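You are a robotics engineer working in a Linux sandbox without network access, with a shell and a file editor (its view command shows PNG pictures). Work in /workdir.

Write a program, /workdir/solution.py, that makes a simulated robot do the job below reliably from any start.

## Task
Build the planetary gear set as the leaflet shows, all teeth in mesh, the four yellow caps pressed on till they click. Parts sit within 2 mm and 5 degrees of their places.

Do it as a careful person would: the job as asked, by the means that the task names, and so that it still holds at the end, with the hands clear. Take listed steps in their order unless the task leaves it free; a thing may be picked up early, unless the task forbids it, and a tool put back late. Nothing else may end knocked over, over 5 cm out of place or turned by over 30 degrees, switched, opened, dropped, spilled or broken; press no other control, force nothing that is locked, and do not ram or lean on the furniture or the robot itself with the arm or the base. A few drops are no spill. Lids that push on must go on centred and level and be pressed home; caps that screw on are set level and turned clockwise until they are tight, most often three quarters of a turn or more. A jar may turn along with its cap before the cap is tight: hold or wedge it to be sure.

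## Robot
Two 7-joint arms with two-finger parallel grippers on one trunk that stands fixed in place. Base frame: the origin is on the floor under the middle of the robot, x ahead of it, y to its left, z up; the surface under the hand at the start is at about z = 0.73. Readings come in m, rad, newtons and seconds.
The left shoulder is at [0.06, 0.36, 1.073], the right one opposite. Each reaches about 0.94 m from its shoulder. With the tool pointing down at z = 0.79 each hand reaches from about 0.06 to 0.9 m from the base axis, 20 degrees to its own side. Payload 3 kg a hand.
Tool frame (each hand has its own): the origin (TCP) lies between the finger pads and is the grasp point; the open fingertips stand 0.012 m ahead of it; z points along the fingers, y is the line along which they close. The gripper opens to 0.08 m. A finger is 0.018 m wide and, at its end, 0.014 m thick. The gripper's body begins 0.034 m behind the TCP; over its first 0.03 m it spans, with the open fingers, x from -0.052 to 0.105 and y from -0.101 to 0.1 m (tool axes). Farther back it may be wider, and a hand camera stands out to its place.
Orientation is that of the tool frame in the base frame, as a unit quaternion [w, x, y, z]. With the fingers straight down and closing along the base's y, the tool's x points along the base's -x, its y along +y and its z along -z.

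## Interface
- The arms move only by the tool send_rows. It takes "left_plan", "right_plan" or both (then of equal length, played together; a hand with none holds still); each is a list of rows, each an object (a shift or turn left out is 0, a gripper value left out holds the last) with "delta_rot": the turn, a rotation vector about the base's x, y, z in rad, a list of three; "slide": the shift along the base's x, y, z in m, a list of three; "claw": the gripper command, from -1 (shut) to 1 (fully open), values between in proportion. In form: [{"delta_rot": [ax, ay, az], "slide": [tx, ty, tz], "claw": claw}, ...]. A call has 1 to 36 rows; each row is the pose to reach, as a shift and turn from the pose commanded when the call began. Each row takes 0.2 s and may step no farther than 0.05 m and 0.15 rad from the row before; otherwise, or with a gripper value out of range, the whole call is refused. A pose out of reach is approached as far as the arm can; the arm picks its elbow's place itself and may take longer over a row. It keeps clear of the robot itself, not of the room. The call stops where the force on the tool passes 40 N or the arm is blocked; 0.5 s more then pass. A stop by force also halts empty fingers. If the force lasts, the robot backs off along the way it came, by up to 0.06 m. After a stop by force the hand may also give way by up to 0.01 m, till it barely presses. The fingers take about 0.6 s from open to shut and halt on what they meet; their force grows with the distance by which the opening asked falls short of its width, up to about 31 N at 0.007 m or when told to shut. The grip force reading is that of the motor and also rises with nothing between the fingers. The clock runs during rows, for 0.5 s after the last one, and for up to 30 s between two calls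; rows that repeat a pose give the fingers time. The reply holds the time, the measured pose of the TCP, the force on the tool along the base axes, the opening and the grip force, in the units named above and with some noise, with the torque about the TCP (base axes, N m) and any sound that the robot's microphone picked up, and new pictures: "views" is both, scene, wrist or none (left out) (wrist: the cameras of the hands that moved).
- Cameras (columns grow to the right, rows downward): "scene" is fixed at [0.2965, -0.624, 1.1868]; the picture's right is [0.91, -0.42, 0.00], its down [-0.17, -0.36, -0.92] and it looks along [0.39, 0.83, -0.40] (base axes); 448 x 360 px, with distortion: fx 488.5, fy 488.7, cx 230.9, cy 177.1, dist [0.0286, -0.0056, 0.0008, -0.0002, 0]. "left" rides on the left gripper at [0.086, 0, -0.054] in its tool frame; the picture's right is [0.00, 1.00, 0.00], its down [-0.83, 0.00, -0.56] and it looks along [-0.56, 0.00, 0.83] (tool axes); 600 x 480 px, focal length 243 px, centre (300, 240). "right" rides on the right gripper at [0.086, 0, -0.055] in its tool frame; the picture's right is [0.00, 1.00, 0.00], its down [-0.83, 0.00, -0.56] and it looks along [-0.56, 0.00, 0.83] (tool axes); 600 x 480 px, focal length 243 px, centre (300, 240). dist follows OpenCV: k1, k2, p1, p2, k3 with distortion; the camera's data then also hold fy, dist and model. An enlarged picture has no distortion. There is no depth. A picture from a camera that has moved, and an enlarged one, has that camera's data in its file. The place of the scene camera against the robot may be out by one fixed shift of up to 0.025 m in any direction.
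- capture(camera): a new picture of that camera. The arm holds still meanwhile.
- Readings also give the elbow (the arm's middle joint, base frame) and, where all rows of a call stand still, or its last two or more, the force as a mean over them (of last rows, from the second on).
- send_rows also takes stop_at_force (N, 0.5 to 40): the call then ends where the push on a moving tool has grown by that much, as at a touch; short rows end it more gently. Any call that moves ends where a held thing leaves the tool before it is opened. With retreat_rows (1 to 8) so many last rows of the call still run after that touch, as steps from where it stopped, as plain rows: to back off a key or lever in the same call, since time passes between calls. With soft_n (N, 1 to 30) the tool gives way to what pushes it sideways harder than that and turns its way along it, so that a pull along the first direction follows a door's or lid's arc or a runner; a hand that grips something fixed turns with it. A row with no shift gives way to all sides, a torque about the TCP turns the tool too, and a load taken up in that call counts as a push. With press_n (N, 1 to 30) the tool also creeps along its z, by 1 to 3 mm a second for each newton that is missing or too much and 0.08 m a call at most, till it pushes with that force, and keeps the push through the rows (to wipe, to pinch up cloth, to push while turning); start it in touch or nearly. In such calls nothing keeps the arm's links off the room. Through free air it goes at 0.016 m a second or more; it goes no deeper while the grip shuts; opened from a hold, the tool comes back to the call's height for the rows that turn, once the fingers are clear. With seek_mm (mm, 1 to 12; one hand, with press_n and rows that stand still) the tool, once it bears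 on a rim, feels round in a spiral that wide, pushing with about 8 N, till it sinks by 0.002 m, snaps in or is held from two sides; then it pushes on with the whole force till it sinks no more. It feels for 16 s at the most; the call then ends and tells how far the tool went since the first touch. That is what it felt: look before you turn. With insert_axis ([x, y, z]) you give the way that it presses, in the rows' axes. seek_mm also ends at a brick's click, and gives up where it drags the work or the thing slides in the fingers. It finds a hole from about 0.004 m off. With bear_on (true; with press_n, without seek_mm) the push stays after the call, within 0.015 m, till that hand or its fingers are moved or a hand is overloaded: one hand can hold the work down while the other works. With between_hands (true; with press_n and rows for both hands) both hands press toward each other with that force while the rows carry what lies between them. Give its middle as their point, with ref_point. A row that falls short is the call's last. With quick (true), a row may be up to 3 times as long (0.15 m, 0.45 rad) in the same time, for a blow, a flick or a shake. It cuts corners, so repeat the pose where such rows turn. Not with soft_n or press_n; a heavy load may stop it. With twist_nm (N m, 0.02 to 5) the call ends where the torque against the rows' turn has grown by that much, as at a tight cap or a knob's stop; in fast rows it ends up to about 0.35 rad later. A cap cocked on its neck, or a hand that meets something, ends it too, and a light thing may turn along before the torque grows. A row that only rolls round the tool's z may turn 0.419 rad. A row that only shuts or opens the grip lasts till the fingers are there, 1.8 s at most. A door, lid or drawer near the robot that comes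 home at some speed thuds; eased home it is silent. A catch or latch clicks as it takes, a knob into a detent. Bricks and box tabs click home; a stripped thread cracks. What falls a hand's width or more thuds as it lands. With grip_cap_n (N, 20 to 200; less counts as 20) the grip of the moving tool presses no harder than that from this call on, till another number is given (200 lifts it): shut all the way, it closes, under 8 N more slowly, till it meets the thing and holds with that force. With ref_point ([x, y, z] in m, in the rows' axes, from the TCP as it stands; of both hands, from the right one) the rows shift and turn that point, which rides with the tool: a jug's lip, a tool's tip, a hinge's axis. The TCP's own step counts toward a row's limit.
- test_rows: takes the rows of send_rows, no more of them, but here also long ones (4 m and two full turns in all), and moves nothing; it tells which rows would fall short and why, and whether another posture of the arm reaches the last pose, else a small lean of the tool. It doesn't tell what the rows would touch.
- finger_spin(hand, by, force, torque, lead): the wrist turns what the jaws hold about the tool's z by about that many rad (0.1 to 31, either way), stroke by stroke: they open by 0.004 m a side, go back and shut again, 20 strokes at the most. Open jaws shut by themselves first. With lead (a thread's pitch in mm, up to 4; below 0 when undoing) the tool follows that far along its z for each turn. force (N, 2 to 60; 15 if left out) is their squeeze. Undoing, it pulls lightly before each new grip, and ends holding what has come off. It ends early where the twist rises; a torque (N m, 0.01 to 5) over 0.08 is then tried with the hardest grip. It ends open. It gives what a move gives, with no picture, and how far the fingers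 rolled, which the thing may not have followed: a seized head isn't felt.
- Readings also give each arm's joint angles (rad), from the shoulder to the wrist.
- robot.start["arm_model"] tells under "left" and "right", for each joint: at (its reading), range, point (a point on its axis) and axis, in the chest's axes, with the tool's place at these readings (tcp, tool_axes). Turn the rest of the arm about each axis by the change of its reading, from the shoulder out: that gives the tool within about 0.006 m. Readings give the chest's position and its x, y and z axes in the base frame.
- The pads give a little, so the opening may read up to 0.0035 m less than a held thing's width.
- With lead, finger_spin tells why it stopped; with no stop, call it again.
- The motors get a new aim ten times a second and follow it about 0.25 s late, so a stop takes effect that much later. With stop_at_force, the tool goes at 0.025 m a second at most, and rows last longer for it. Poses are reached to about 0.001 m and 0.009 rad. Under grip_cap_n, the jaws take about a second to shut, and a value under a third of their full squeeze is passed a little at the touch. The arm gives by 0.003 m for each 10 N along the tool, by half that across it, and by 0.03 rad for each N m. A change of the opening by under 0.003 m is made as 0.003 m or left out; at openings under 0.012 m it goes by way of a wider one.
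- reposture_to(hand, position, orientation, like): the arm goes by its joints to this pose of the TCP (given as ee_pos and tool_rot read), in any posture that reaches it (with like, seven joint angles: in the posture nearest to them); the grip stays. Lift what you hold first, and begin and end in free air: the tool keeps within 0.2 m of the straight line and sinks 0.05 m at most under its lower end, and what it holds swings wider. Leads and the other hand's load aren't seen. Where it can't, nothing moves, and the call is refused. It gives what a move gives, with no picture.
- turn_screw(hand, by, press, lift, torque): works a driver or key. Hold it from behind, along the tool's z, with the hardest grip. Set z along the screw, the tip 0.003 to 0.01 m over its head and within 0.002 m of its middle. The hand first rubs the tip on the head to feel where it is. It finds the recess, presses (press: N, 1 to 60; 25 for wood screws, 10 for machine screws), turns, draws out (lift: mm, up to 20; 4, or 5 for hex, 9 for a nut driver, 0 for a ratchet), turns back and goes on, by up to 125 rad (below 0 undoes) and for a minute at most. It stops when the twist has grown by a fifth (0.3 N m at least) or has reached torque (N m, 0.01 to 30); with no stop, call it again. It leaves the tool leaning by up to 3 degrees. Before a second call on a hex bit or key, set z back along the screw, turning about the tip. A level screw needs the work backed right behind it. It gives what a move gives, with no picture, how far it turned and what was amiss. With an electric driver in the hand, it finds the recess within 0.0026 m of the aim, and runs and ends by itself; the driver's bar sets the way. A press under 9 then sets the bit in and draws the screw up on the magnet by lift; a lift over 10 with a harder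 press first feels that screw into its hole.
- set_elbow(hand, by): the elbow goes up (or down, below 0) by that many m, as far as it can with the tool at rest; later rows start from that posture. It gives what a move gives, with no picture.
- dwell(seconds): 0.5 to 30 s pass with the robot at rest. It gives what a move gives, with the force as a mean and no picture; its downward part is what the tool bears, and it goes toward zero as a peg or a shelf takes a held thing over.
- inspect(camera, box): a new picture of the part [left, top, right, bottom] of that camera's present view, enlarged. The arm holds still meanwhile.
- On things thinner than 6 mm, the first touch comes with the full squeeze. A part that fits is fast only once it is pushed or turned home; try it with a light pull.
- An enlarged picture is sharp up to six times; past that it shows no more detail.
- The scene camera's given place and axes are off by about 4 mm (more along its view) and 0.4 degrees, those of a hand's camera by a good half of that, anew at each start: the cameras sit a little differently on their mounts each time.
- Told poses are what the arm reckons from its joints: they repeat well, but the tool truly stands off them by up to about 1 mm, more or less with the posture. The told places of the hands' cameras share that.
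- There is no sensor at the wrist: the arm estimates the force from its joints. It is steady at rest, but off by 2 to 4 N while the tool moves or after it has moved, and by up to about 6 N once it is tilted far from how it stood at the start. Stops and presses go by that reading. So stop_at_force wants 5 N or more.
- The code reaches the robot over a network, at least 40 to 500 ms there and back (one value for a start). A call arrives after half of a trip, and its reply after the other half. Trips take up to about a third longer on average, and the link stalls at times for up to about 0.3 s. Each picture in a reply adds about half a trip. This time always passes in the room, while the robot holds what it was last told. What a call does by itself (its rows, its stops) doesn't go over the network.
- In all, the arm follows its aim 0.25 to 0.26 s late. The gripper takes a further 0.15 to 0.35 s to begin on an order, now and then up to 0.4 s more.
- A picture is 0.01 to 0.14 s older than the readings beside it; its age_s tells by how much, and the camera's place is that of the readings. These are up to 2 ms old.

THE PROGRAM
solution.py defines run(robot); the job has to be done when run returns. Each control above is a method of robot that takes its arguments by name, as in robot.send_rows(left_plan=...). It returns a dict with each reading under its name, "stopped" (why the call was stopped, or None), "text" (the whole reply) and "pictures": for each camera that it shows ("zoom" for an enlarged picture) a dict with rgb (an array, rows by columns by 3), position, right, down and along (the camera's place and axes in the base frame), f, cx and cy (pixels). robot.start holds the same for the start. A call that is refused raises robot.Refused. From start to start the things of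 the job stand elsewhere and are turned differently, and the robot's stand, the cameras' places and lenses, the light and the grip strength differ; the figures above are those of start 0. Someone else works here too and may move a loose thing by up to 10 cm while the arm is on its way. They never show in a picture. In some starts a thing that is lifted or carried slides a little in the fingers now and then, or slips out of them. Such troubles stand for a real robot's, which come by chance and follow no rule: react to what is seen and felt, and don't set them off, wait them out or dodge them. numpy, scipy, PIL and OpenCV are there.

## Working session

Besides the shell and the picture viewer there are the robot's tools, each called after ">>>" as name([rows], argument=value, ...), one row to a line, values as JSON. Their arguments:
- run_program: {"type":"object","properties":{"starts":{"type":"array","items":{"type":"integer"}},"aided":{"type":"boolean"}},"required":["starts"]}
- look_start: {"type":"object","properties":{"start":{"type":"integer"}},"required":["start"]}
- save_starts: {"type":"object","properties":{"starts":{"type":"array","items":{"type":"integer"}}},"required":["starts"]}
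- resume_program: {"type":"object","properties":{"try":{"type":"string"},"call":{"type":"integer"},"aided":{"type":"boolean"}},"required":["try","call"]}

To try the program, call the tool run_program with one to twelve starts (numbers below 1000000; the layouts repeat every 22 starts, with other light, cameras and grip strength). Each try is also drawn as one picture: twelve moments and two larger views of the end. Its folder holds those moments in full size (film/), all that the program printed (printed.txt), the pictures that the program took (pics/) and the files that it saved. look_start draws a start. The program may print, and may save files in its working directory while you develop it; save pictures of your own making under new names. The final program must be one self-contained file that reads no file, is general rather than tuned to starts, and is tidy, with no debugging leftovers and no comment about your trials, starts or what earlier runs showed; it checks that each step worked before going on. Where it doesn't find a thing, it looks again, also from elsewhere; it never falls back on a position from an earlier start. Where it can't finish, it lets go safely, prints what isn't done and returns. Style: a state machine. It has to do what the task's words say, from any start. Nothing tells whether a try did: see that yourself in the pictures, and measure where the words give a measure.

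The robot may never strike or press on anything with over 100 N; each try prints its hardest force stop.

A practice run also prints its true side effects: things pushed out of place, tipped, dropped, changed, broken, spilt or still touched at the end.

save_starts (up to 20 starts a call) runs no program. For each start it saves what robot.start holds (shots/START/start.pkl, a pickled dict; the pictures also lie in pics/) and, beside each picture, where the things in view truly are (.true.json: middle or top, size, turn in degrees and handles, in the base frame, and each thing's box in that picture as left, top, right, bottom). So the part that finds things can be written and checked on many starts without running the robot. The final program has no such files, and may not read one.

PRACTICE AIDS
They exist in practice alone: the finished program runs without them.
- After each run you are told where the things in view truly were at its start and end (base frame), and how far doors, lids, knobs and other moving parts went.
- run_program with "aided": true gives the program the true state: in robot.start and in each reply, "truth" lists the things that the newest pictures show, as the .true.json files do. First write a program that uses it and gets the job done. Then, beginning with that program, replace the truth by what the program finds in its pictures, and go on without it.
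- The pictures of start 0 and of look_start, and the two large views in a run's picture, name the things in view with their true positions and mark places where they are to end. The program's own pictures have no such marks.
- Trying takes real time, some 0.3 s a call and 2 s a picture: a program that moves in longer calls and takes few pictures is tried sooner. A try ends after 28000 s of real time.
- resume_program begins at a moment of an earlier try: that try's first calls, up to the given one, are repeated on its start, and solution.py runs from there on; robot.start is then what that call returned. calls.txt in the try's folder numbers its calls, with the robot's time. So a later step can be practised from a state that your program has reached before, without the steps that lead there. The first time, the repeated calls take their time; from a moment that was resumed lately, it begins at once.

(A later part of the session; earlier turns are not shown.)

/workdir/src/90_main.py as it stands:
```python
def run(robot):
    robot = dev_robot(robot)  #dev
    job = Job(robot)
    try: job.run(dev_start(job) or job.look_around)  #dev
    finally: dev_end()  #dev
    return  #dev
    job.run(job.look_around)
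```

```bash
cd /workdir && cp -r src backup/src_044 && cat src/10_core.py src/20_shape.py src/25_parts.py src/27_kinds.py | grep -v '#dev$'
```

```text
"""Builds the planetary gear set on its carrier, in the order of the leaflet.

The parts are found by fitting their known shapes to the edges in pictures of the hands' cameras. Each part is taken,
stood up first if it lies badly, seen again in the fingers, lined up over its pin, put on, and checked on its seat.
Job is the state machine that does this; all that comes before it serves it.
"""
import contextlib
import copy
import dataclasses
import functools

import cv2
import numpy as np
from scipy.spatial import ConvexHull
from scipy.spatial.transform import Rotation

MM = 1e-3
UP = np.array([0.0, 0.0, 1.0])
DOWN = np.diag([-1.0, 1.0, -1.0])   # the tool with its fingers straight down
TABLE = 0.73
BOARD = TABLE + 9 * MM
rad, deg = np.radians, np.degrees


# ---------------------------------------------------------------- frames

def unit(v):
    v = np.asarray(v, float)
    return v / np.maximum(np.linalg.norm(v, axis=-1, keepdims=True), 1e-12)


def turn(vector):
    return Rotation.from_rotvec(np.asarray(vector, float)).as_matrix()


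def rotvec(matrix):
    return Rotation.from_matrix(matrix).as_rotvec()


def turn_between(a, b):
    """The shortest turn, as a rotation vector, that takes direction a to b."""
    axis = np.cross(a, b)
    if np.linalg.norm(axis) < 1e-9:
        return np.zeros(3) if np.dot(a, b) > 0 else np.pi * unit(np.cross(a, [0.6, 0.8, 0.1]))
    return unit(axis) * np.arctan2(np.linalg.norm(axis), np.dot(a, b))


def heading(angle):
    return np.array([np.cos(angle), np.sin(angle), 0.0])


def span(a, b, step):
    """Values from a to b, both included, at most a step apart."""
    return np.linspace(a, b, 1 + int(np.ceil(abs(b - a) / step - 1e-9)))


def lattice(*axes):
    """Every combination of the values on the axes, one to a row."""
    return np.stack(np.meshgrid(*axes, indexing='ij'), axis=-1).reshape(-1, len(axes)).astype(float)


def wrap(angle, period=2 * np.pi):
    return (angle + period / 2) % period - period / 2


class Pose:
    """A rigid placement: p is the origin, the columns of R are the axes."""

    def __init__(self, p=(0, 0, 0), R=None):
        self.p = np.array(p, float)
        self.R = np.eye(3) if R is None else np.array(R, float)

    def __matmul__(self, other):
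        return Pose(self.p + self.R @ other.p, self.R @ other.R)

    def __call__(self, points):
        return np.asarray(points, float) @ self.R.T + self.p

    def inv(self):
        return Pose(-self.R.T @ self.p, self.R.T)

    def local(self, points):
        return (np.asarray(points, float) - self.p) @ self.R

    def shifted(self, by):
        return Pose(self.p + by, self.R)

    def turned(self, by, about):
        R = turn(by)
        return Pose(about + R @ (self.p - about), R @ self.R)

    @property
    def axis(self):
        return self.R[:, 2]

    @property
    def tilt(self):
        return float(np.arccos(np.clip(self.R[2, 2], -1, 1)))

    @property
    def yaw(self):
        return float(np.arctan2(self.R[1, 0], self.R[0, 0]))


# ---------------------------------------------------------------- shapes of the parts

class Shape:
    """Edges and solid of a part. It is built in mm, z along its axis from its foot, and kept in m."""

    SPACING = 1.6

    def __init__(self):
        self.edge = np.zeros((0, 4, 3))   # point, tangent and the normals of the two faces that meet
        self.fine = np.zeros(0, bool)     # edges that depend on the turn about the axis
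        self.tubes = np.zeros((0, 6))     # the solid: x, y, z0, z1, inner and outer radius
        self.walls = np.zeros((0, 5))     # round walls that give an outline: x, y, z0, z1, radius
        self.flats = np.zeros((0, 3))     # points on faces that belong to no tube

    def add_edges(self, points, tangents, n1, n2, fine):
        rows = np.stack(np.broadcast_arrays(np.asarray(points) * MM, unit(tangents), unit(n1), unit(n2)), axis=1)
        self.edge = np.concatenate([self.edge, rows])
        self.fine = np.concatenate([self.fine, np.full(len(rows), fine)])

    def line(self, a, b, n1, n2, count=None):
        a, b = np.array(a, float), np.array(b, float)
        count = count or max(1, round(np.linalg.norm(b - a) / self.SPACING))
        self.add_edges(a + np.outer((np.arange(count) + 0.5) / count, b - a), b - a, n1, n2, True)

    def lathe(self, profile, at=(0, 0), count=40, arc=(0, 2 * np.pi), fine=False):
        """A circle for each inner corner of a (radius, z) profile that has the solid to its left."""
        profile = np.array(profile, float)
        step = unit(np.diff(profile, axis=0))
        angle = arc[0] + (np.arange(count) + 0.5) / count * (arc[1] - arc[0])
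        out = np.column_stack([np.cos(angle), np.sin(angle), 0 * angle])
        for (r, z), a, b in zip(profile[1:-1], step[:-1], step[1:]):
            self.add_edges(out * r + [at[0], at[1], z], np.cross(UP, out),
                           out * a[1] - UP * a[0], out * b[1] - UP * b[0], fine)

    def tube(self, z0, z1, inner, outer, at=(0, 0), wall=True):
        self.tubes = np.vstack([self.tubes, np.array([*at, z0, z1, inner, outer]) * MM])
        if wall:
            self.walls = np.vstack([self.walls, np.array([*at, z0, z1, outer]) * MM])

    def teeth(self, count, root, tip, z0, z1, widths, roof):
        """Teeth with roof-shaped ends; widths are the half widths at the root, the middle and the tip."""
        radii = (root, (root + tip) / 2, tip)
        for angle in np.arange(count) * 2 * np.pi / count:
            e, s = heading(angle), heading(angle + np.pi / 2)
            out = e * np.sign(tip - root)
            for side in (s, -s):
                flank = [e * r + side * w for r, w in zip(radii, widths)]
                for a, b in zip(flank[:-1], flank[1:]):
                    self.line(a + UP * (z1 - roof), b + UP * (z1 - roof), side, side + UP, 1)
                self.line(flank[2] + UP * (z0 + roof), flank[2] + UP * (z1 - roof), out, side + 0.6 * out, 3)
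            self.line(e * root + UP * z1, e * tip + UP * z1, UP + s, UP - s, 2)
            middle = e * (0.6 * root + 0.4 * tip)
            self.tube(z0 + roof / 2, z1 - roof / 2, 0, 1.25 * widths[0], middle[:2], wall=False)

    def join(self, other, at, fine):
        """Adds another shape at an offset (in m), with or without its fine edges."""
        edge = other.edge[fine | ~other.fine]
        edge[:, 0] += at
        self.edge = np.concatenate([self.edge, edge])
        self.fine = np.concatenate([self.fine, np.zeros(len(edge), bool)])
        self.tubes = np.vstack([self.tubes, other.tubes + [*at, at[2], 0, 0]])
        self.walls = np.vstack([self.walls, other.walls + [*at, at[2], 0]])

    def surface(self):
        """Points about a millimetre apart all over the solid."""
        points = [self.flats]
        for x, y, z0, z1, inner, outer in self.tubes:
            ends = [(r, z) for r in span(inner, outer, MM) for z in (z0, z1)]
            for r, z in ends + [(outer, z) for z in span(z0, z1, MM)]:
                angle = np.linspace(0, 2 * np.pi, 4 + int(2 * np.pi * r / MM))
                points.append(np.column_stack([x + r * np.cos(angle), y + r * np.sin(angle), z + 0 * angle]))
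        return np.concatenate(points)

    def hides(self, points, eye):
        """Which of the points are hidden from the eye by the solid; all in the shape's frame."""
        x, y, z0, z1, inner, outer = self.tubes.T
        margin = 0.25 * MM
        ray = eye - points
        dz = np.where(np.abs(ray[:, 2:]) < 1e-9, 1e-9, ray[:, 2:])
        ta, tb = (z0 + margin - points[:, 2:]) / dz, (z1 - margin - points[:, 2:]) / dz
        lo, hi = np.maximum(np.minimum(ta, tb), 0), np.minimum(np.maximum(ta, tb), 1)
        ox, oy = points[:, :1] - x, points[:, 1:2] - y
        a = ray[:, :1] ** 2 + ray[:, 1:2] ** 2 + 1e-12
        b, c = ox * ray[:, :1] + oy * ray[:, 1:2], ox ** 2 + oy ** 2

        def radius2(t):
            return (a * t + 2 * b) * t + c

        near = radius2(np.minimum(np.maximum(-b / a, lo), hi))
        far = np.maximum(radius2(lo), radius2(hi))
        return ((lo < hi) & (near < (outer - margin) ** 2) & (far > (inner + margin) ** 2)).any(axis=1)

    def seen_edges(self, eye, fine=True, every=1):
        """Points and tangents of the edges and outlines that show from the eye (the shape's frame)."""
        edge = (self.edge if fine else self.edge[~self.fine])[::every]
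        ray = unit(eye - edge[:, 0])
        facing = np.einsum('nkj,nj->nk', edge[:, 2:], ray).max(axis=1) > 0.05
        points, tangents = [edge[facing, 0]], [edge[facing, 1]]
        for x, y, z0, z1, r in self.walls:
            distance = np.hypot(eye[0] - x, eye[1] - y)
            if distance > 1.05 * r:
                count = max(1, round((z1 - z0) / (0.6 * every * self.SPACING * MM)))
                z = z0 + (np.arange(count) + 0.5) / count * (z1 - z0)
                for side in (-1, 1):
                    angle = np.arctan2(eye[1] - y, eye[0] - x) + side * np.arccos(r / distance)
                    points.append(np.outer(z, UP) + heading(angle) * r + [x, y, 0])
                    tangents.append(np.tile(UP, (count, 1)))
        points, tangents = np.concatenate(points), np.concatenate(tangents)
        keep = ~self.hides(points, eye) & (np.abs(np.sum(tangents * unit(eye - points), axis=1)) < 0.96)
        return points[keep], tangents[keep]


def bored_profile(outside, bore, bevel):
    """A closed profile: the outside from foot to top, then down a bevelled bore."""
    height = outside[-1][1]
    inside = [(bore + bevel, height), (bore, height - bevel), (bore, bevel), (bore + bevel, 0)]
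    return inside[-1:] + outside + inside + outside[:1]


def disc_profile(radius, z0, z1, bevel=0.42):
    return [(radius - bevel, z0), (radius, z0 + bevel), (radius, z1 - bevel), (radius - bevel, z1)]


def hub_profile(radius, z0, z1, bevel=0.42):
    return [(radius, z0), (radius, z1 - bevel), (radius - bevel, z1)]


def thrust_shape():
    s = Shape()
    s.lathe(bored_profile(disc_profile(13, 0, 4), 6.15, 0.65))
    s.tube(0, 4, 6.15, 13)
    return s


def bearing_shape():
    s = Shape()
    s.lathe(bored_profile(disc_profile(15.95, 0, 10), 6.15, 0.65))
    s.lathe([(15, 10), (13.45, 10), (13.05, 9.6), (8.95, 9.6), (8.55, 10), (7, 10)])
    s.lathe([(7, 0), (8.55, 0), (8.95, 0.4), (13.05, 0.4), (13.45, 0), (15, 0)])
    s.tube(0, 10, 6.15, 15.95)
    return s


def sun_shape():
    s = Shape()
    s.lathe(bored_profile(disc_profile(13.75, 0, 14) + hub_profile(11, 14, 31), 6.15, 0.65))
    s.tube(0, 14, 6.15, 13.75, wall=False)
    s.tube(13.4, 31, 6.15, 11)
    s.teeth(16, 13.75, 17.6, 0, 14, (1.6, 1.3, 0.55), 1.9)
    return s


def bush_shape():
    s = Shape()
    s.lathe(bored_profile(disc_profile(9.52, 0, 4.1) + hub_profile(6.22, 4.1, 18.55), 4.12, 0.45), count=30)
    s.tube(0, 4.1, 4.12, 9.52)
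    s.tube(3.5, 18.55, 4.12, 6.22)
    return s


def planet_shape():
    s = Shape()
    s.lathe(bored_profile(disc_profile(11.75, 0, 14), 6.3, 0.8))
    s.tube(0, 14, 6.3, 11.75, wall=False)
    s.teeth(14, 11.75, 15.6, 0, 14, (1.5, 1.35, 0.55), 1.8)
    return s


def ring_shape():
    s = Shape()
    s.lathe([(46.7, 0), (52, 0), (52, 16.7), (52, 29.4), (51.65, 29.75), (48.5, 29.75), (48.15, 29.4),
             (48.15, 16.3), (46.7, 16.3), (46.7, 0)], count=90)
    s.tube(0, 16.3, 46.7, 52)
    s.tube(15.7, 29.75, 48.15, 52)
    s.teeth(44, 46.7, 42.5, 0, 18, (1.8, 1.2, 0.7), 1.7)
    return s


def plate_shape():
    s = Shape()
    s.lathe([(16.5, 0), (16.5, 15), (11.9, 15), (11.3, 14.4), (11.3, 0), (16.5, 0)])
    s.tube(0, 15, 11.3, 16.5)
    for angle in np.arange(4) * np.pi / 2:
        e, side = heading(angle), heading(angle + np.pi / 2)
        s.lathe([(8.5, 4.8), (4.35, 4.8), (4.35, 0), (8.5, 0)], 30 * e[:2], 16, fine=True)
        s.lathe([(0, 0), (8.5, 0), (8.5, 4.8), (0, 4.8)], 30 * e[:2], 14,
                (angle - np.pi / 2, angle + np.pi / 2), fine=True)
        s.tube(0, 4.8, 4.35, 8.5, 30 * e[:2], wall=False)
        s.tube(0, 4.8, 0, 8.5, 19 * e[:2], wall=False)
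        for n in (side, -side):
            s.line(14 * e + 8.5 * n + 4.8 * UP, 30 * e + 8.5 * n + 4.8 * UP, UP, n)
            s.line(14 * e + 8.5 * n, 30 * e + 8.5 * n, -UP, n)
    return s


def cap_shape():
    s = Shape()
    s.lathe([(4.12, 8), (4.12, 0.63), (4.75, 0), (7.15, 0), (7.5, 0.35), (7.5, 8.25), (7.5, 11), (6.3, 13), (0, 13)],
            count=30)
    s.tube(0, 11, 4.12, 7.5)
    s.tube(8, 13, 0, 6.3, wall=False)
    return s


def carrier_shape():
    s = Shape()
    s.lathe([(54.85, 24), (54.85, 31.5), (54.35, 32), (0, 32)], count=100)
    s.tube(24, 32, 0, 54.85)
    pins = [((0, 0), 6, 80, 1.5, 2.25)] + [(30 * heading(k * np.pi / 2)[:2], 3.95, 63, 1, 1.5) for k in range(4)]
    for k, (at, r, top, inset, drop) in enumerate(pins):
        s.lathe([(9, 32), (r, 32), (r, top - drop), (r - inset, top), (0, top)], at, 20, fine=k > 0)
        s.tube(31.4, top - drop, 0, r, at)
        s.tube(top - drop - 1, top, 0, r - inset, at, wall=False)
    corners = np.array([(74.7, 64.7, 15.4), (-74.7, 64.7, 15.4), (-74.7, -64.7, 15.4), (74.7, -64.7, 15.4)])
    for a, b in zip(corners, np.roll(corners, -1, axis=0)):
        s.line(a, b, UP, np.cross(b - a, UP), 30)
    s.flats = lattice(span(-75, 75, 1), span(-65, 65, 1), [15.4]) * MM
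    return s


class Band:
    """A stretch of a part's wall that the pads can hold: its radius and its ends, given in mm."""

    def __init__(self, radius, low, high, cost=0.0):
        self.radius, self.low, self.high, self.cost = radius * MM, low * MM, high * MM, cost


class Kind:
    """What is known of one sort of part. Lengths are given in mm and kept in m."""

    def __init__(self, name, shape, colour, radius, height, seat=0, entry=0, bands=(), count=1, period=0.0, phases=1,
                 two_sided=False, max_tilt=180, clarity=0.6):
        self.name, self.shape, self.colour, self.bands, self.count = name, shape, colour, bands, count
        self.radius, self.height = radius * MM, height * MM
        self.seat = seat * MM             # height of its foot over the table when it is in place
        self.entry = entry * MM           # height of the top of what it is threaded on
        self.period = period              # turn about the axis after which it looks the same; 0: any
        self.phases = phases              # how many turns within a period a search tries
        self.two_sided = two_sided        # either end may be up
        self.max_tilt = rad(90 if two_sided else max_tilt)
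        self.clarity = clarity            # the support that its edges get in a plain picture
        self.size = np.hypot(self.radius, self.height / 2)
        self.surface = shape.surface()
        self.outline = self.surface[ConvexHull(self.surface).vertices]

    def middle(self, pose):
        return pose.p + pose.axis * self.height / 2

    def with_middle(self, point, R):
        return Pose(point - R[:, 2] * self.height / 2, R)

    def end_for_end(self, pose):
        return self.with_middle(self.middle(pose), pose.R * [1, -1, -1])

    def righted(self, pose):
        """The same placement, described with the axis upward where either end will do."""
        return self.end_for_end(pose) if self.two_sided and pose.axis[2] < 0 else pose


CARRIER = Kind('carrier', carrier_shape(), 'blue', 55, 80, period=np.pi)
THRUST = Kind('thrust ring', thrust_shape(), 'brass', 13, 4, 32, 80, [Band(13, 0, 4)], two_sided=True,
              clarity=0.72)
SUN = Kind('sun gear', sun_shape(), 'grey', 17.6, 31, 36, 80, [Band(11, 14, 30.5), Band(17.6, 0, 14, cost=1)],
           period=np.pi / 8)
BUSH = Kind('bush', bush_shape(), 'copper', 9.52, 18.55, 32, 63, [Band(6.22, 4.1, 18.1), Band(9.52, 0, 4.1, cost=2)],
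            count=4)
PLANET = Kind('planet gear', planet_shape(), 'grey', 15.6, 14, 36, 63, [Band(15.6, 1.5, 12.5)], count=4,
              period=np.pi / 7, phases=4, two_sided=True)
RING = Kind('ring gear', ring_shape(), 'grey', 52, 29.75, 32, 63, period=np.pi / 22, max_tilt=30, clarity=0.56)
PLATE = Kind('carrier plate', plate_shape(), 'red', 38.5, 15, 50, 67, [Band(16.5, 4.8, 15)],
             period=np.pi / 2, phases=12)
CAP = Kind('cap', cap_shape(), 'yellow', 7.5, 13, 55.5, 63, [Band(7.5, 0.4, 11)], count=4, clarity=0.72)
BEARING = Kind('pilot bearing', bearing_shape(), 'grey', 16, 10, 67, 80, [Band(15.95, 0.4, 9.6)], two_sided=True,
               clarity=0.68)
THRUST_STAND = 8 * MM   # height of the stand on which the thrust ring may wait
LEAFLET_ORDER = (THRUST, SUN, BUSH, PLANET, RING, PLATE, CAP, BEARING)


def seat_place(kind, pin):
    """Where a part's foot belongs in the carrier's frame: on one of the four pins, or in the middle for None."""
    return UP * kind.seat + (0 if pin is None else 30 * MM * heading(pin * np.pi / 2))


def assembly(seats):
    """The carrier and its seated parts as one thing. The ring gear has play, so it only counts as a solid."""
    whole = copy.copy(CARRIER)
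    whole.shape = copy.copy(CARRIER.shape)
    for kind, pin in seats:
        shape = kind.shape
        if kind is RING:
            shape = Shape()
            shape.tube(0, 17, 43, 53, wall=False)
            shape.tube(16, 30.5, 47, 53, wall=False)
        whole.shape.join(shape, seat_place(kind, pin), fine=kind is PLATE)
    return whole


class Part:
    def __init__(self, kind, pose):
        self.kind, self.pose = kind, kind.righted(pose)

    @property
    def middle(self):
        return self.kind.middle(self.pose)

    @property
    def outline(self):
        return self.pose(self.kind.outline)

    def agrees_with(self, other, within):
        return (self.kind is other.kind and np.linalg.norm(self.middle - other.middle) < within
                and abs(self.pose.axis @ other.pose.axis) > np.cos(rad(10)))

    def hides(self, points, view):
        return self.kind.shape.hides(self.pose.local(points), self.pose.local(view.camera.p))
```

```bash
cd /workdir && cat src/50_hand.py src/60_arm.py src/90_main.py | grep -v '#dev$'; sed -n 268,302p src/70_job.py | grep -v '#dev$'
```

```text
# ---------------------------------------------------------------- the hand, and where it can be

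def block_points(x, y, z, step):
    """Points on the faces of a block that is given by its extents in mm."""
    points = lattice(span(*x, step), span(*y, step), span(*z, step))
    return points[((points == points.min(axis=0)) | (points == points.max(axis=0))).any(axis=1)] * MM


FINGER = np.vstack([block_points((-9, 9), (0, 14), (0, 12), 6), block_points((-9, 9), (2, 20), (-14, -7), 7),
                    block_points((-10, 10), (10, 26), (-28, -21), 8)])
BODY = np.vstack([block_points((-18, 18), (-101, 101), (-34, -34), 9),
                  block_points((-23, 23), (-101, 101), (-100, -60), 25),
                  block_points((-52, -29), (-27, 27), (-81, -45), 12),
                  lattice([74, 93], [-14, 0, 14], [-62]) * MM, lattice([88, 93], [-14, 0, 14], [-49]) * MM,
                  lattice([105], [-14, 0, 14], [-67]) * MM, lattice([40, 55], [0], [-78]) * MM,
                  block_points((-45, 45), (-88, 45), (-150, -108), 45),
                  block_points((-60, 60), (-60, 60), (-260, -190), 70)])
WIDE_OPEN = 0.08
UPPER_ARM, FOREARM = 0.3265, 0.3925
WRIST, WRIST_OFFSET = 0.207, 0.088   # how far the wrist is behind the TCP, and off the tool's axis
SHOULDERS = {'left': np.array([0.06, 0.36, 1.073]), 'right': np.array([0.06, -0.36, 1.073])}
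YAW_MIDDLE = {'left': rad(-45), 'right': rad(45)}   # the middle of the wrist's range, from the arm's direction


def finger_points(gap):
    finger = FINGER + [0, gap / 2, 0]
    return np.vstack([finger, finger * [1, -1, 1]])


def tool_axes(yaw, pitch=0.0):
    """The tool turned about the vertical and leaning so that, for a pitch over 0, its camera comes down."""
    return turn(np.multiply.outer(yaw, UP)) @ turn(np.multiply.outer(pitch, [0, -1, 0])) @ DOWN


def lean_and_yaw(R):
    """Splits tool axes into a lean from the vertical (a rotation vector) and a turn about it."""
    z = R[..., 2]
    lean = unit(np.cross(-UP, z)) * np.arccos(np.clip(-z[..., 2:], -1, 1))
    x = np.einsum('...ji,...j->...i', turn(lean), R[..., 0])
    return lean, np.arctan2(-x[..., 1], -x[..., 0])


def bearing_of(side, p):
    return np.arctan2(p[..., 1] - SHOULDERS[side][1], p[..., 0] - SHOULDERS[side][0])


def wrist_turn(side, p, R):
    """How far the tool is turned from the arm's direction, counted the way that the wrist can go."""
    return wrap(lean_and_yaw(R)[1] - bearing_of(side, p) - YAW_MIDDLE[side]) + YAW_MIDDLE[side]


def posture_cost(side, p, R):
    """How awkward tool poses are for the arm: infinite where they are out of reach."""
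    z = R[..., 2]
    arm = p - WRIST * z - SHOULDERS[side]
    arm -= WRIST_OFFSET * unit(arm - z * np.sum(arm * z, axis=-1, keepdims=True))
    length, outward = np.linalg.norm(arm, axis=-1), np.sum(z[..., :2] * unit(arm[..., :2]), axis=-1)
    slack = UPPER_ARM + FOREARM - length
    at_wrist = np.arccos(np.clip((length ** 2 + FOREARM ** 2 - UPPER_ARM ** 2) / (2 * length * FOREARM), -1, 1))
    bent_back = at_wrist + rad(12) - np.arcsin(arm[..., 2] / length) - np.arctan2(-z[..., 2], outward)
    twist = wrist_turn(side, p, R)
    across = np.maximum(-p[..., 1] * np.sign(SHOULDERS[side][1]) - 0.05, 0)
    cost = (np.interp(slack / MM, [0, 8, 16, 30], [4, 0.5, 0.13, 0]) + 0.4 * (twist / rad(120)) ** 2
            + 0.5 * outward.clip(max=0) ** 2 + np.minimum((across / 0.12) ** 2, 1.5)
            + (bent_back.clip(0) / rad(25)) ** 2)
    reached = (slack > 0.3 * MM) & (bent_back < rad(27)) & (np.abs(twist - YAW_MIDDLE[side]) < rad(150))
    return np.where(reached, cost, np.inf)


def fingers_hide(points, view):
    """Which of the points lie behind the fingers or the hand's body."""
    points, eye, gap = view.tool.local(points), view.tool.local(view.camera.p), view.gap
    x, y, z = np.moveaxis(points + (eye - points) * span(0.01, 0.9, 0.015)[:, None, None], -1, 0)
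    flare = np.clip(-z - 5 * MM, 0, 12 * MM)
    finger = (np.abs(y) > gap / 2 + 0.8 * flare + 0.3 * MM) & (np.abs(y) < gap / 2 + 16 * MM + flare)
    return (finger & (np.abs(x) < 10 * MM) & (z < 12.5 * MM) | (np.abs(x) < 20 * MM) & (z < -33 * MM)).any(axis=0)


def hidden_by(*things):
    """A test for the points that the hand, or any of these reliefs and parts, hides in a view."""
    tests = [fingers_hide] + [thing.hides for thing in things]
    return lambda points, view: np.any([test(points, view) for test in tests], axis=0)
# ---------------------------------------------------------------- one arm with its camera

class Trouble(Exception):
    """A move did not go as planned."""


def camera_pose(picture):
    u, _, vt = np.linalg.svd(np.array([picture['right'], picture['down'], picture['along']]).T)
    return Pose(picture['position'], u @ vt)


class Arm:
    FREE_ROWS = 300   # rows of the picture that the fingers never reach
    CLIMB = 0.02      # how far the hand rises or sinks in a row while it travels
    CEILING = 1.1     # and the highest that it goes

    def __init__(self, robot, side):
        self.robot, self.side = robot, side
        self.read(robot.start)
        picture = robot.start['pictures'][side]
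        self.f, self.size = picture['f'], np.array(picture['rgb'].shape[1::-1])
        self.mount = self.pose.inv() @ camera_pose(picture)
        self.correction = Pose()      # the camera's true place in its told frame
        self.table_chroma = None
        self.load = None              # points of a held part, in the tool's frame
        self.clicked = False          # set when a move is heard to snap something home
        self.rest = Pose([0.38, SHOULDERS[side][1], 1.03], DOWN)

    def call(self, control, **arguments):
        try:
            return getattr(self.robot, control)(**arguments)
        except self.robot.Refused as refusal:
            raise Trouble('%s was refused: %s' % (control, refusal)) from refusal

    def read(self, reply):
        w, x, y, z = reply[self.side + '_tool_rot']
        self.pose = Pose(reply[self.side + '_ee_pos'], Rotation.from_quat([x, y, z, w]).as_matrix())
        self.gap, self.squeeze = reply[self.side + '_finger_gap'], reply[self.side + '_finger_force']
        self.elbow = np.array(reply[self.side + '_elbow'])

    def elbow_swing(self):
        """How far the elbow stands outward of the upright plane through shoulder and wrist."""
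        shoulder = SHOULDERS[self.side]
        outward = unit(np.cross(UP, self.pose.p - WRIST * self.pose.axis - shoulder)) * np.sign(shoulder[1])
        return (self.elbow - shoulder) @ outward

    def mind_elbow(self):
        """Raises an elbow that has drifted sideways, where it could meet a wall or a shelf."""
        if abs(self.elbow_swing()) > 0.07:
            self.read(self.call('set_elbow', hand=self.side, by=0.1))

    def hand_points(self, gap):
        return np.vstack([finger_points(gap), BODY] + ([] if self.load is None else [self.load]))

    def rows(self, poses, gap=None):
        claw = {} if gap is None else {'claw': float(np.clip(2 * gap / WIDE_OPEN - 1, -1, 1))}
        rows, spin = [], np.zeros(3)
        for pose in poses:
            short_way = rotvec(pose.R @ self.pose.R.T)
            long_way = short_way - 2 * np.pi * unit(short_way)
            spin = min(short_way, long_way, key=lambda way: np.linalg.norm(way - spin))
            rows.append({'slide': (pose.p - self.pose.p).tolist(), 'delta_rot': spin.tolist(), **claw})
        return {self.side + '_plan': rows}

    def move(self, *poses, pace=0.03, gap=None, **options):
        """Goes straight from pose to pose, `pace` metres to a row. Returns the last reply."""
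        poses = list(poses)
        while poses:
            steps, last = [], self.pose
            while poses and len(steps) < 36 and np.linalg.norm(rotvec(last.R @ self.pose.R.T)) < 2.5:
                shift, spin = poses[0].p - last.p, rotvec(poses[0].R @ last.R.T)
                count = np.ceil(max(np.linalg.norm(shift) / pace, np.linalg.norm(spin) / min(0.14, 12 * pace)))
                last = poses.pop(0) if count <= 1 else Pose(last.p + shift / count, turn(spin / count) @ last.R)
                steps.append(last)
            reply = self.call('send_rows', **self.rows(steps, gap), **options)
            self.read(reply)
            self.clicked |= 'snap' in reply['text']
            if reply['stopped'] or np.linalg.norm(self.pose.p - steps[-1].p) > 0.03:
                break
        return reply

    def set_gap(self, gap):
        self.move(self.pose, gap=gap)

    def rise(self, by, direction=UP):
        self.move(self.pose.shifted(by * direction), pace=0.01)

    def route(self, goal, relief):
        """Poses that lead to the goal, climbing where the relief asks for it; None if there is no way."""
        ends = (self.pose, goal)
        leans = np.array([lean_and_yaw(end.R)[0] for end in ends])
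        yaws = [wrist_turn(self.side, end.p, end.R) + bearing_of(self.side, end.p) for end in ends]
        turning = abs(yaws[1] - yaws[0]) + np.linalg.norm(leans[1] - leans[0])
        count = 1 + int(max(np.linalg.norm(goal.p - self.pose.p) / 0.03, turning / 0.12))
        share = np.linspace(0, 1, 4 * count + 1)
        p = self.pose.p + np.outer(share, goal.p - self.pose.p)
        R = turn(leans[0] + np.outer(share, leans[1] - leans[0])) @ tool_axes(yaws[0] + share * (yaws[1] - yaws[0]))
        needed = p[:, 2] + 12 * MM - relief.clearance(p, R, self.hand_points(self.gap), 8 * MM)
        needed[np.logical_and.accumulate(needed > self.CEILING)] = self.pose.p[2]   # no wall is where the hand is
        rows_apart = count * np.abs(share[:, None] - share)
        level = np.max(needed - self.CLIMB * np.maximum(rows_apart - 1.5, 0), axis=1)
        if level.max() > self.CEILING:
            return None
        p[:, 2] = np.maximum(p[:, 2], level)
        poses = [Pose(*place) for place in zip(p[::4], R[::4])]
        up = poses[:1] * 2 if level[0] > self.pose.p[2] else []
        down = poses[-1:] + [goal] if level[-1] > goal.p[2] else []
        return up + poses[1:] + down

    def can_follow(self, poses):
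        poses = poses[::-(1 + len(poses) // 36)][::-1]
        text = self.call('test_rows', **self.rows(poses))['text']
        return 'short' not in text

    def follow(self, poses, gap=None):
        """Travels through free air, and raises Trouble if something is in the way."""
        self.mind_elbow()
        reply = self.move(*poses, pace=0.04, gap=gap)
        if not reply['stopped'] and np.linalg.norm(self.pose.p - poses[-1].p) > 3 * MM:
            reply = self.move(poses[-1], stop_at_force=12)
        if reply['stopped']:
            raise Trouble(reply['stopped'])

    def picture(self, left, top, height):
        box = [int(left), int(top), int(left + height * 5 // 4), int(top + height)]
        picture = self.call('inspect', camera=self.side, box=box)['pictures']['zoom']
        view = View(picture['rgb'], picture['f'], (picture['cx'] - 0.5, picture['cy'] - 0.5), camera_pose(picture),
                    self.correction, self.table_chroma)
        self.pose = view.told @ self.mount.inv()
        view.tool, view.gap = self.pose, self.gap
        return view

    def look(self, point, radius):
        """An enlarged picture of all within the radius of the point."""
        seen = (self.pose @ self.mount @ self.correction).local(point)
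        half = np.clip(self.f * radius * np.linalg.norm(seen) / seen[2] ** 2, 40, self.size[1] / 2) // 4 * 4
        corner = self.size / 2 + self.f * seen[:2] / seen[2] - [1.25 * half, half]
        return self.picture(*np.clip(corner, 0, self.size - [2.5 * half, 2 * half]), 2 * half)

    def look_wide(self, full=False):
        """A picture of what lies in front of the fingers: enlarged, or at the camera's full width."""
        if not full:
            return self.picture((self.size[0] - 1.25 * self.FREE_ROWS) / 2, 0, self.FREE_ROWS)
        view = self.picture(0, 0, self.size[1])
        view.rgb = view.rgb[:self.FREE_ROWS]
        return view
def run(robot):
    job = Job(robot)
    job.run(job.look_around)
        return True

    def hold_at(self, held):
        self.held = held
        self.arm.load = None if held is None else held(self.kind.outline[::1 + len(self.kind.outline) // 80])

    def check_grip(self):
        if self.grasp.hold.is_empty(self.arm.gap):
            raise Trouble('the %s has left the fingers' % self.kind.name)

    def let_go(self, gap):
        arm, hold = self.arm, self.grasp.hold
        self.last_seen = self.kind.middle(arm.pose @ self.held)
        arm.set_gap(hold.loosened(arm.gap, gap))
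        if arm.squeeze > 6:   # a wider piece of the part has got between the pads
            arm.set_gap(hold.loosened(arm.gap, arm.gap))
        self.hold_at(None)

    def height_over_seat(self, view, kind, pin):
        """How far above its seat the picture shows the part; None if it is not on its pin."""
        seat = self.bench.seat(kind, pin)
        hidden = hidden_by(self.bench.relief(self.bench.carrier, clutter=False), self.bench.carrier)
        fits = []
        for height in span(0, kind.entry - kind.seat, 2.5 * MM):
            pose = seat.shifted(UP * height)
            if kind.period and kind is not PLATE:
                pose = best_phase([view], kind, pose, hidden)
            fits.append(refine([view], kind, pose, 1.2 * MM, hidden, every=2))
        pose, matches = max(fits, key=lambda fit: evidence(fit[1]))
        ray = unit(kind.middle(pose) - view.camera.p)
        on_axis = pose.shifted(ray * ((seat.p - pose.p)[:2] @ ray[:2]) / (ray[:2] @ ray[:2]))
        if quality(matches) < 0.3 or np.linalg.norm((pose.p - seat.p)[:2]) > 3 * MM:
            return None
        return max(on_axis.p[2] - seat.p[2], np.sin(pose.tilt) * kind.radius - MM)
```

```bash
cd /workdir && cat src/30_view.py src/40_chart.py | grep -v '#dev$'
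```

```text
# ---------------------------------------------------------------- pictures

class View:
    """A picture with the true place of its camera, and the strength of the edges in it."""

    def __init__(self, rgb, f, centre, told, correction, table_chroma=None):
        self.rgb, self.f, self.centre = rgb, f, np.array(centre, float)
        self.told, self.camera = told, told @ correction
        self.table_chroma, self.labels, self.gradients = table_chroma, None, {}
        self.tool = self.gap = None   # the hand that carried the camera

    def project(self, points):
        local = self.camera.local(points)
        return self.f * local[..., :2] / np.maximum(local[..., 2:], 1e-4) + self.centre

    def rays(self, pixels):
        flat = (np.asarray(pixels, float) - self.centre) / self.f
        return unit(np.concatenate([flat, np.ones_like(flat[..., :1])], axis=-1)) @ self.camera.R.T

    def on_level(self, pixels, z):
        rays = self.rays(pixels)
        return self.camera.p + rays * ((z - self.camera.p[2]) / np.minimum(rays[..., 2:], -1e-3))

    def inside(self, pixels, border=2):
        height, width = self.rgb.shape[:2]
        return ((pixels > border) & (pixels < [width - 1 - border, height - 1 - border])).all(axis=-1)

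    def scale(self, point):
        """Pixels to the metre at a point."""
        return self.f / self.camera.local(point)[2]

    def gradient(self, blur):
        """Colour gradients along x and y, in units of the picture's grain."""
        if blur not in self.gradients:
            image = cv2.GaussianBlur(np.sqrt(self.rgb.astype(np.float32) + 20), (0, 0), blur)
            gx, gy = cv2.Sobel(image, -1, 1, 0), cv2.Sobel(image, -1, 0, 1)
            grain = max(float(np.median(np.sqrt((gx ** 2 + gy ** 2).sum(axis=2))[::3, ::3])), 0.12)
            self.gradients[blur] = gx / grain, gy / grain
        return self.gradients[blur]

    def nearest_edges(self, pixels, normals, reach):
        """For each pixel the offset along its normal to the most likely edge, and that edge's worth (0 to 1)."""
        blur = 1.0 if reach < 4 else 1.5
        farthest = int(np.ceil(2 * reach)) + 2
        offsets = np.arange(-farthest, farthest + 1, dtype=np.float32)
        along = normals[:, ::-1] * [1, -1]
        gx = gy = 0
        for side in (-2.0, 0.0, 2.0):
            grid = ((pixels + side * along)[:, None] + offsets[:, None] * normals[:, None]).astype(np.float32)
            x, y = (cv2.remap(g, grid, None, cv2.INTER_LINEAR) / 3 for g in self.gradient(blur))
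            gx, gy = gx + x, gy + y
        nx, ny = normals[:, :1, None], normals[:, 1:, None]
        across = np.linalg.norm(gx * nx + gy * ny, axis=2)
        strength = np.maximum(across - 1.5 * np.linalg.norm(gx * ny - gy * nx, axis=2) - 0.5, 0)
        left, middle, right = across[:, :-2], across[:, 1:-1], across[:, 2:]
        peak = (middle >= left) & (middle > right)
        worth = peak * strength[:, 1:-1] / (strength[:, 1:-1] + 2.5)
        place = offsets[1:-1] + peak * 0.5 * (right - left) / np.maximum(2 * middle - left - right, 1e-6)
        best = np.argmax(worth * np.exp(-0.5 * (place / reach) ** 2), axis=1)
        rows = np.arange(len(best))
        return place[rows, best], worth[rows, best]


class Matches:
    """The visible edge points of a placed shape, matched to the edges of one view."""

    def __init__(self, view, shape, pose, reach, hidden=None, fine=True, every=1):
        local, tangents = shape.seen_edges(pose.local(view.camera.p), fine, every)
        points = pose(local)
        pixels = view.project(points)
        keep = view.inside(pixels)
        if hidden is not None:
            keep &= ~hidden(points, view)
        self.points, self.pixels = points[keep], pixels[keep]
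        along = unit(view.project(self.points + tangents[keep] @ pose.R.T * 1e-4) - self.pixels)
        self.normals = along[:, ::-1] * [1, -1]
        self.offset = self.worth = np.zeros(0)
        if keep.any():
            self.offset, self.worth = view.nearest_edges(self.pixels, self.normals, reach)
        self.weight = self.worth * np.exp(-0.5 * (self.offset / reach) ** 2)
        seen = view.camera.local(self.points)
        depth = seen[:, 2:]
        slope = np.hstack([self.normals, -np.sum(self.normals * seen[:, :2], axis=1, keepdims=True) / depth])
        self.slope = (slope * view.f / depth) @ view.camera.R.T   # pixels along the normal for a shift of the point

    def jacobian(self, pivot):
        return np.hstack([self.slope, np.cross(self.points - pivot, self.slope)])


# ---------------------------------------------------------------- the bench seen from above

COLOURS = {   # log(red / green) and log(blue / green), less those of the table top, and their spreads
    'table': (0.0, 0.0, 0.04, 0.05), 'wood': (0.33, -0.26, 0.05, 0.08), 'brass': (0.42, -0.75, 0.08, 0.18),
    'yellow': (0.32, -1.3, 0.08, 0.3), 'copper': (0.65, -0.48, 0.15, 0.2), 'red': (1.15, -0.1, 0.25, 0.15),
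    'grey': (0.15, 0.06, 0.06, 0.1), 'blue': (-0.3, 0.4, 0.2, 0.15), 'other': (0.0, 0.0, 3.0, 3.0)}
LABEL = {name: index for index, name in enumerate(('unseen', *COLOURS, 'known'))}
CORNER, CELLS = np.array([0.1, -0.8]), (1050, 1750)   # all maps have rows along x and 1 mm cells


def cell_of(points):
    index = np.rint((points[..., :2] - CORNER) / MM).astype(np.int32)
    return np.clip(index[..., 0], 0, CELLS[0] - 1), np.clip(index[..., 1], 0, CELLS[1] - 1)


def place_of(row, column, z):
    return np.array([*(CORNER + np.array([row, column]) * MM), z])


def disc(radius):
    return cv2.getStructuringElement(cv2.MORPH_ELLIPSE, (2 * round(radius / MM) + 1,) * 2)


def opened(mask, width):
    """The mask without all that is narrower than the width."""
    kernel = np.ones((round(width / MM) // 2 * 2 + 1,) * 2, np.uint8)
    return cv2.morphologyEx(mask.astype(np.uint8), cv2.MORPH_OPEN, kernel) > 0


def borders(mask):
    return cv2.findContours(mask.astype(np.uint8), cv2.RETR_EXTERNAL, cv2.CHAIN_APPROX_SIMPLE)[0]


def chroma(rgb):
    light = np.log(cv2.GaussianBlur(rgb.astype(np.float32), (0, 0), 0.8) + 6)
    return light[..., ::2] - light[..., 1:2]


def table_chroma(views):
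    """The greenest of the colours that fill much of the pictures: what this camera makes of the table top."""
    pixels = np.concatenate([chroma(view.rgb)[::6, ::6].reshape(-1, 2) for view in views])
    modes = []
    for centre in pixels[::len(pixels) // 60]:
        for _ in range(4):
            near = np.abs(pixels - centre).max(axis=1) < 0.05
            centre = pixels[near].mean(axis=0)
        modes.append((near.mean(), centre))
    most = max(share for share, _ in modes)
    return min((centre for share, centre in modes if share > 0.3 * most), key=lambda centre: centre[0])


def colour_labels(view, known=()):
    """The colour of each pixel, with the known things (each given by points on it) blotted out."""
    model = np.array(list(COLOURS.values()), np.float32)
    if view.labels is None:
        apart = ((chroma(view.rgb) - view.table_chroma)[..., None, :] - model[:, :2]) / model[:, 2:]
        view.labels = 1 + np.argmin((apart ** 2).sum(axis=-1) + 2 * np.log(model[:, 2:].prod(axis=1)), axis=-1)
    labels = view.labels.astype(np.uint8)
    for points in known:
        points = points[view.camera.local(points)[:, 2] > 30 * MM]
        if len(points):
            hull = cv2.convexHull(view.project(points).astype(np.int32))
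            cv2.fillConvexPoly(labels, hull, LABEL['known'])
            cv2.polylines(labels, [hull], True, LABEL['known'], 2 + round(5 * MM * view.scale(points.mean(axis=0))))
    return labels


def from_above(view, image, z):
    """An image of the view's size, laid out on the map as if all of it lay at the height z."""
    K = np.array([[view.f, 0, view.centre[0]], [0, view.f, view.centre[1]], [0, 0, 1]])
    plane = np.column_stack([[0, MM, 0], [MM, 0, 0], place_of(0, 0, z) - view.camera.p])
    return cv2.warpPerspective(image, K @ view.camera.R.T @ plane, CELLS[::-1],
                               flags=cv2.INTER_NEAREST | cv2.WARP_INVERSE_MAP)


def chart(views, z, known=()):
    """The map of colours, each cell taken from the view that looks at it most closely and steeply."""
    labels, best = np.zeros(CELLS, np.uint8), np.zeros(CELLS, np.float32)
    for view in views:
        height, width = view.rgb.shape[:2]
        steepness = -view.rays(np.dstack(np.meshgrid(np.arange(width), np.arange(height))))[..., 2]
        worth = from_above(view, (view.f * steepness ** 3 / (view.camera.p[2] - z)).astype(np.float32), z)
        better = worth > best
        best[better] = worth[better]
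        labels[better] = from_above(view, colour_labels(view, known), z)[better]
    return labels


def carrier_guesses(views):
    """Rough poses of the carrier from the blue of its base, which its disc may cut into pieces; the likeliest first."""
    blue = opened(chart(views, TABLE + 12 * MM) == LABEL['blue'], 7 * MM)
    cells, boxes, found = np.argwhere(blue), set(), []
    for gap in (15, 50, 90):
        _, groups = cv2.connectedComponents(cv2.dilate(blue.astype(np.uint8), np.ones((gap, gap), np.uint8)))
        boxes |= {cv2.minAreaRect(cells[groups[blue] == group]) for group in np.unique(groups[blue])}
    for (row, column), sides, angle in boxes:
        if 60 < min(sides) and 110 < max(sides) < 220:
            pose = Pose(place_of(row, column, TABLE), turn(UP * rad(angle)))
            found.append((pose.p[0] + np.abs(np.sort(sides) - [132, 152]).sum() * MM, pose))
    return [pose for _, pose in sorted(found, key=lambda guess: guess[0])]


def coloured_spots(view, kind, known, region):
    """Places in the region that have the colour and about the size of the kind, each with a score up to 1."""
    z = TABLE + 6 * MM + kind.height / 2
    labels = from_above(view, colour_labels(view, known), z)
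    column, row, width, height = cv2.boundingRect(labels)
    window = np.s_[row:row + height, column:column + width]
    mask = (labels == LABEL[kind.colour])[window].astype(np.float32)
    radius = 0.7 * kind.radius if kind is PLATE else kind.radius
    r = np.hypot(*np.meshgrid(*[span(-radius - 12 * MM, radius + 12 * MM, MM)] * 2))
    body = (r < radius) & (r > (radius - 8 * MM if kind is RING else 0))
    rim = (r > radius + 5 * MM) & (r < radius + 12 * MM)
    score = cv2.filter2D(mask, -1, (body / body.sum() - rim / rim.sum()).astype(np.float32),
                         borderType=cv2.BORDER_CONSTANT)
    whole = cv2.erode((labels > 0).astype(np.uint8), np.ones((31, 31), np.uint8)) > 0
    peaks = (whole & region)[window] & (score > 0.3) & (score == cv2.dilate(score, np.ones((21, 21), np.uint8)))
    return [(float(score[i, j]), place_of(row + i, column + j, z)) for i, j in np.argwhere(peaks)]


class Relief:
    """A map of heights that tells how far things stay clear and what is hidden."""

    def __init__(self, heights):
        self.heights = cv2.morphologyEx(heights, cv2.MORPH_CLOSE, np.ones((3, 3), np.uint8))
        self.widened = {0: self.heights}

    def over(self, points, margin=0):
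        """Height of the points over all that lies within the margin of them; below 0, edges don't count."""
        if margin not in self.widened:
            self.widened[margin] = (cv2.dilate if margin > 0 else cv2.erode)(self.heights, disc(abs(margin)))
        return points[..., 2] - self.widened[margin][cell_of(points)]

    def clearance(self, p, R, points, margin):
        """For each of many placements (origins p, axes R) of some points, the least height over the relief."""
        least = [self.over(p[i:i + 400, None] + points @ R[i:i + 400].transpose(0, 2, 1), margin).min(axis=1)
                 for i in range(0, len(p), 400)]
        return np.concatenate(least + [np.zeros(0)])

    def landing(self, eye, point, height):
        """Where the middle of a thing of this height is, if it rests on the relief and is seen toward the point."""
        ray = point + np.outer(span(-0.08, 0.01, MM), unit(point - eye))
        return ray[np.argmax(np.append(self.over(ray[:-1]) < height / 2, True))]

    def floors(self, point, radius):
        """The lowest and the highest level near a point on which a part may rest."""
        levels = -self.over(lattice(*[span(-radius, radius, 2 * MM)] * 2, [0]) + [*point[:2], 0])
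        return np.minimum(np.percentile(levels, [2, 98]), TABLE + 63 * MM)

    def hides(self, points, view):
        ray = points + unit(view.camera.p - points) * span(2 * MM, 70 * MM, 2 * MM)[:, None, None]
        return (self.over(ray) < -1.5 * MM).any(axis=0)


class Bench:
    """All that is known of the bench: what is fixed on it, the carrier with its parts, and the loose parts."""

    LEAFLET_SLOPE = 2.0
    CABLE_HEIGHT = 12 * MM
    FRONT_STRIP = 0.25   # this much table top lies before anything that ends it; a patch of floor is shorter

    def __init__(self):
        self.ground = np.full(CELLS, TABLE, np.float32)   # table, boards, leaflet and walls
        self.top = np.ones(CELLS, bool)                   # where the table top is
        self.bare = np.zeros(CELLS, bool)                 # where it was seen with nothing on it
        self.clutter = np.zeros(CELLS, bool)              # cables and whatever else is no known part
        self.carrier = None
        self.seats = []                                   # (kind, pin) of the parts that are in place
        self.loose = []
        self.posts = []                                   # where the thrust ring's stand is
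        self.mesh = 0j                                    # its angle is the phase of the gears' teeth

    def seat(self, kind, pin, phase=None):
        """The pose of a part that is in place; a gear is turned so that it meshes with the others."""
        phase = np.angle(self.mesh) if phase is None else phase
        spin = {SUN: phase / 16, PLANET: (pin or 0) * np.pi / 2 - (np.pi + phase) / 14, RING: -phase / 44}.get(kind, 0)
        return self.carrier.pose @ Pose(seat_place(kind, pin), turn(UP * spin))

    def note_teeth(self, view, hidden):
        """Adds what a picture shows of the seated gears' teeth to what is known of their phase."""
        phases = np.arange(16) * np.pi / 8
        reach = max(1.5, 0.3 * MM * view.scale(self.carrier.middle))
        for kind, pin in self.seats:
            if kind in (SUN, PLANET):
                scores = [evidence([Matches(view, kind.shape, self.seat(kind, pin, phase), reach, hidden)])
                          for phase in phases]
                self.mesh += np.clip(max(scores) - np.median(scores) - 2, 0, 8) * np.exp(1j * phases[np.argmax(scores)])

    def seated(self):
        return [Part(kind, self.seat(kind, pin)) for kind, pin in self.seats]

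    def parts(self):
        return [self.carrier] * bool(self.carrier) + self.seated() + self.loose

    def outlines(self):
        return [part.outline for part in self.parts()]

    def next_seat(self):
        """The kind of part that the leaflet wants next, and its pin (None for the middle)."""
        pins = sorted(range(4), key=lambda pin: -self.seat(BUSH, pin).p[0])
        steps = [(kind, pin) for kind in LEAFLET_ORDER for pin in (pins if kind.count > 1 else [None])]
        return next((step for step in steps if step not in self.seats), (None, None))

    def missing(self):
        """The kinds of which not all parts are known, the largest first."""
        kinds = [part.kind for part in self.parts()]
        return sorted((kind for kind in LEAFLET_ORDER if kinds.count(kind) < kind.count), key=lambda kind: -kind.size)

    def add_loose(self, part):
        """Notes a part, if one was found, and with the thrust ring the stand that it waits on."""
        if part is None:
            return
        self.loose.append(part)
        if part.kind is THRUST and not self.posts and abs(part.pose.p[2] - BOARD - THRUST_STAND) < 3 * MM:
            grid = lattice(span(-11, 11, 1), span(-11, 11, 1), [0]) * MM
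            r = np.linalg.norm(grid, axis=1)
            self.posts = [part.pose.p + grid[r < 11 * MM], part.pose.p + grid[r < 5 * MM] + UP * THRUST.height]

    def map_fixtures(self, views):
        """Finds the boards, and takes all that is bulky and ends the table top for the slanted leaflet or a wall."""
        boards = np.zeros(CELLS, np.uint8)
        for border in borders(opened(chart(views, BOARD, self.outlines()) == LABEL['wood'], 15 * MM)):
            if cv2.contourArea(border) > 130 ** 2:
                cv2.fillConvexPoly(boards, np.rint(cv2.boxPoints(cv2.minAreaRect(border))).astype(np.int32), 1)
        labels = chart(views, TABLE, self.outlines())
        bare = cv2.medianBlur((labels == LABEL['table']).astype(np.uint8), 5) > 0
        bulky = opened(~(bare | (labels == LABEL['known']) | (boards > 0)), 50 * MM)
        _, regions = cv2.connectedComponents((~bulky).astype(np.uint8))
        top = opened(regions == regions[cell_of(self.carrier.pose.p)], 50 * MM)
        past_front = np.cumsum(top, axis=0) * MM > self.FRONT_STRIP
        behind = np.cumsum(~top & past_front, axis=0) > 0
        rise = behind * (8 * MM + self.LEAFLET_SLOPE * MM * np.cumsum(behind, axis=0))
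        self.top = top & ~behind & past_front[-1]
        self.bare = self.top & bare
        self.ground = (TABLE + np.where(past_front[-1], rise, 2.0)).astype(np.float32)
        self.ground[self.top & (boards > 0)] = BOARD

    def sides(self, margin):
        """The least and the greatest y that keep this far from the table's sides."""
        columns = CORNER[1] + MM * np.flatnonzero(self.top[cell_of(self.carrier.pose.p)[0]])
        return columns[0] + margin, columns[-1] - margin

    def map_clutter(self, views):
        labels = chart(views, TABLE + 4 * MM, self.outlines())
        strange = opened(~np.isin(labels, [LABEL[name] for name in ('table', 'wood', 'known')]), 5 * MM)
        self.clutter = np.where(labels > 0, strange, self.clutter) & self.top

    def spots(self, views, kind):
        """Places where an unknown part of the kind may lie, the likeliest first."""
        region = cv2.erode(self.top.astype(np.uint8), np.ones((11, 11), np.uint8)) > 0
        known = [part.outline for part in self.parts() if part in self.loose or part.kind.colour == kind.colour]
        if kind.colour == 'grey':
            known.append(self.carrier.pose(CARRIER.surface[CARRIER.surface[:, 2] > 20 * MM][::10]))
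        relief = self.relief(clutter=False)
        off_boards = cv2.distanceTransform((self.ground != np.float32(BOARD)).astype(np.uint8), cv2.DIST_L2, 5) * MM
        found = [(score - 2 * min(off_boards[cell_of(point)], 0.15), relief.landing(view.camera.p, point, kind.height))
                 for view in views for score, point in coloured_spots(view, kind, known, region)]
        points = []
        for _, point in sorted(found, key=lambda spot: -spot[0]):
            if all(np.linalg.norm((point - other)[:2]) > max(kind.radius, 14 * MM) for other in points):
                points.append(point)
        return points

    def relief(self, *without, clutter=True):
        heights = self.ground.copy()
        if clutter:
            heights[self.clutter] += self.CABLE_HEIGHT
        points = [part.pose(part.kind.surface) for part in self.parts() if part not in without] + self.posts
        points = np.concatenate(points + [np.zeros((1, 3))]).astype(np.float32)
        np.maximum.at(heights, cell_of(points), points[:, 2])
        return Relief(heights)

    def free_spot(self):
        """A bare place in front of the carrier, where either hand can put a part down."""
        bare = self.bare & ~self.clutter & (self.relief().heights < TABLE + MM)
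        room = cv2.distanceTransform(bare.astype(np.uint8), cv2.DIST_L2, 5)[::5, ::5] * MM
        places = CORNER + np.dstack(np.indices(room.shape)) * 5 * MM
        away = np.linalg.norm(places - [0.45, self.carrier.pose.p[1] / 2], axis=2)
        return np.append(places.reshape(-1, 2)[np.argmax(np.minimum(room, 0.1) - 0.2 * away)], TABLE)
```

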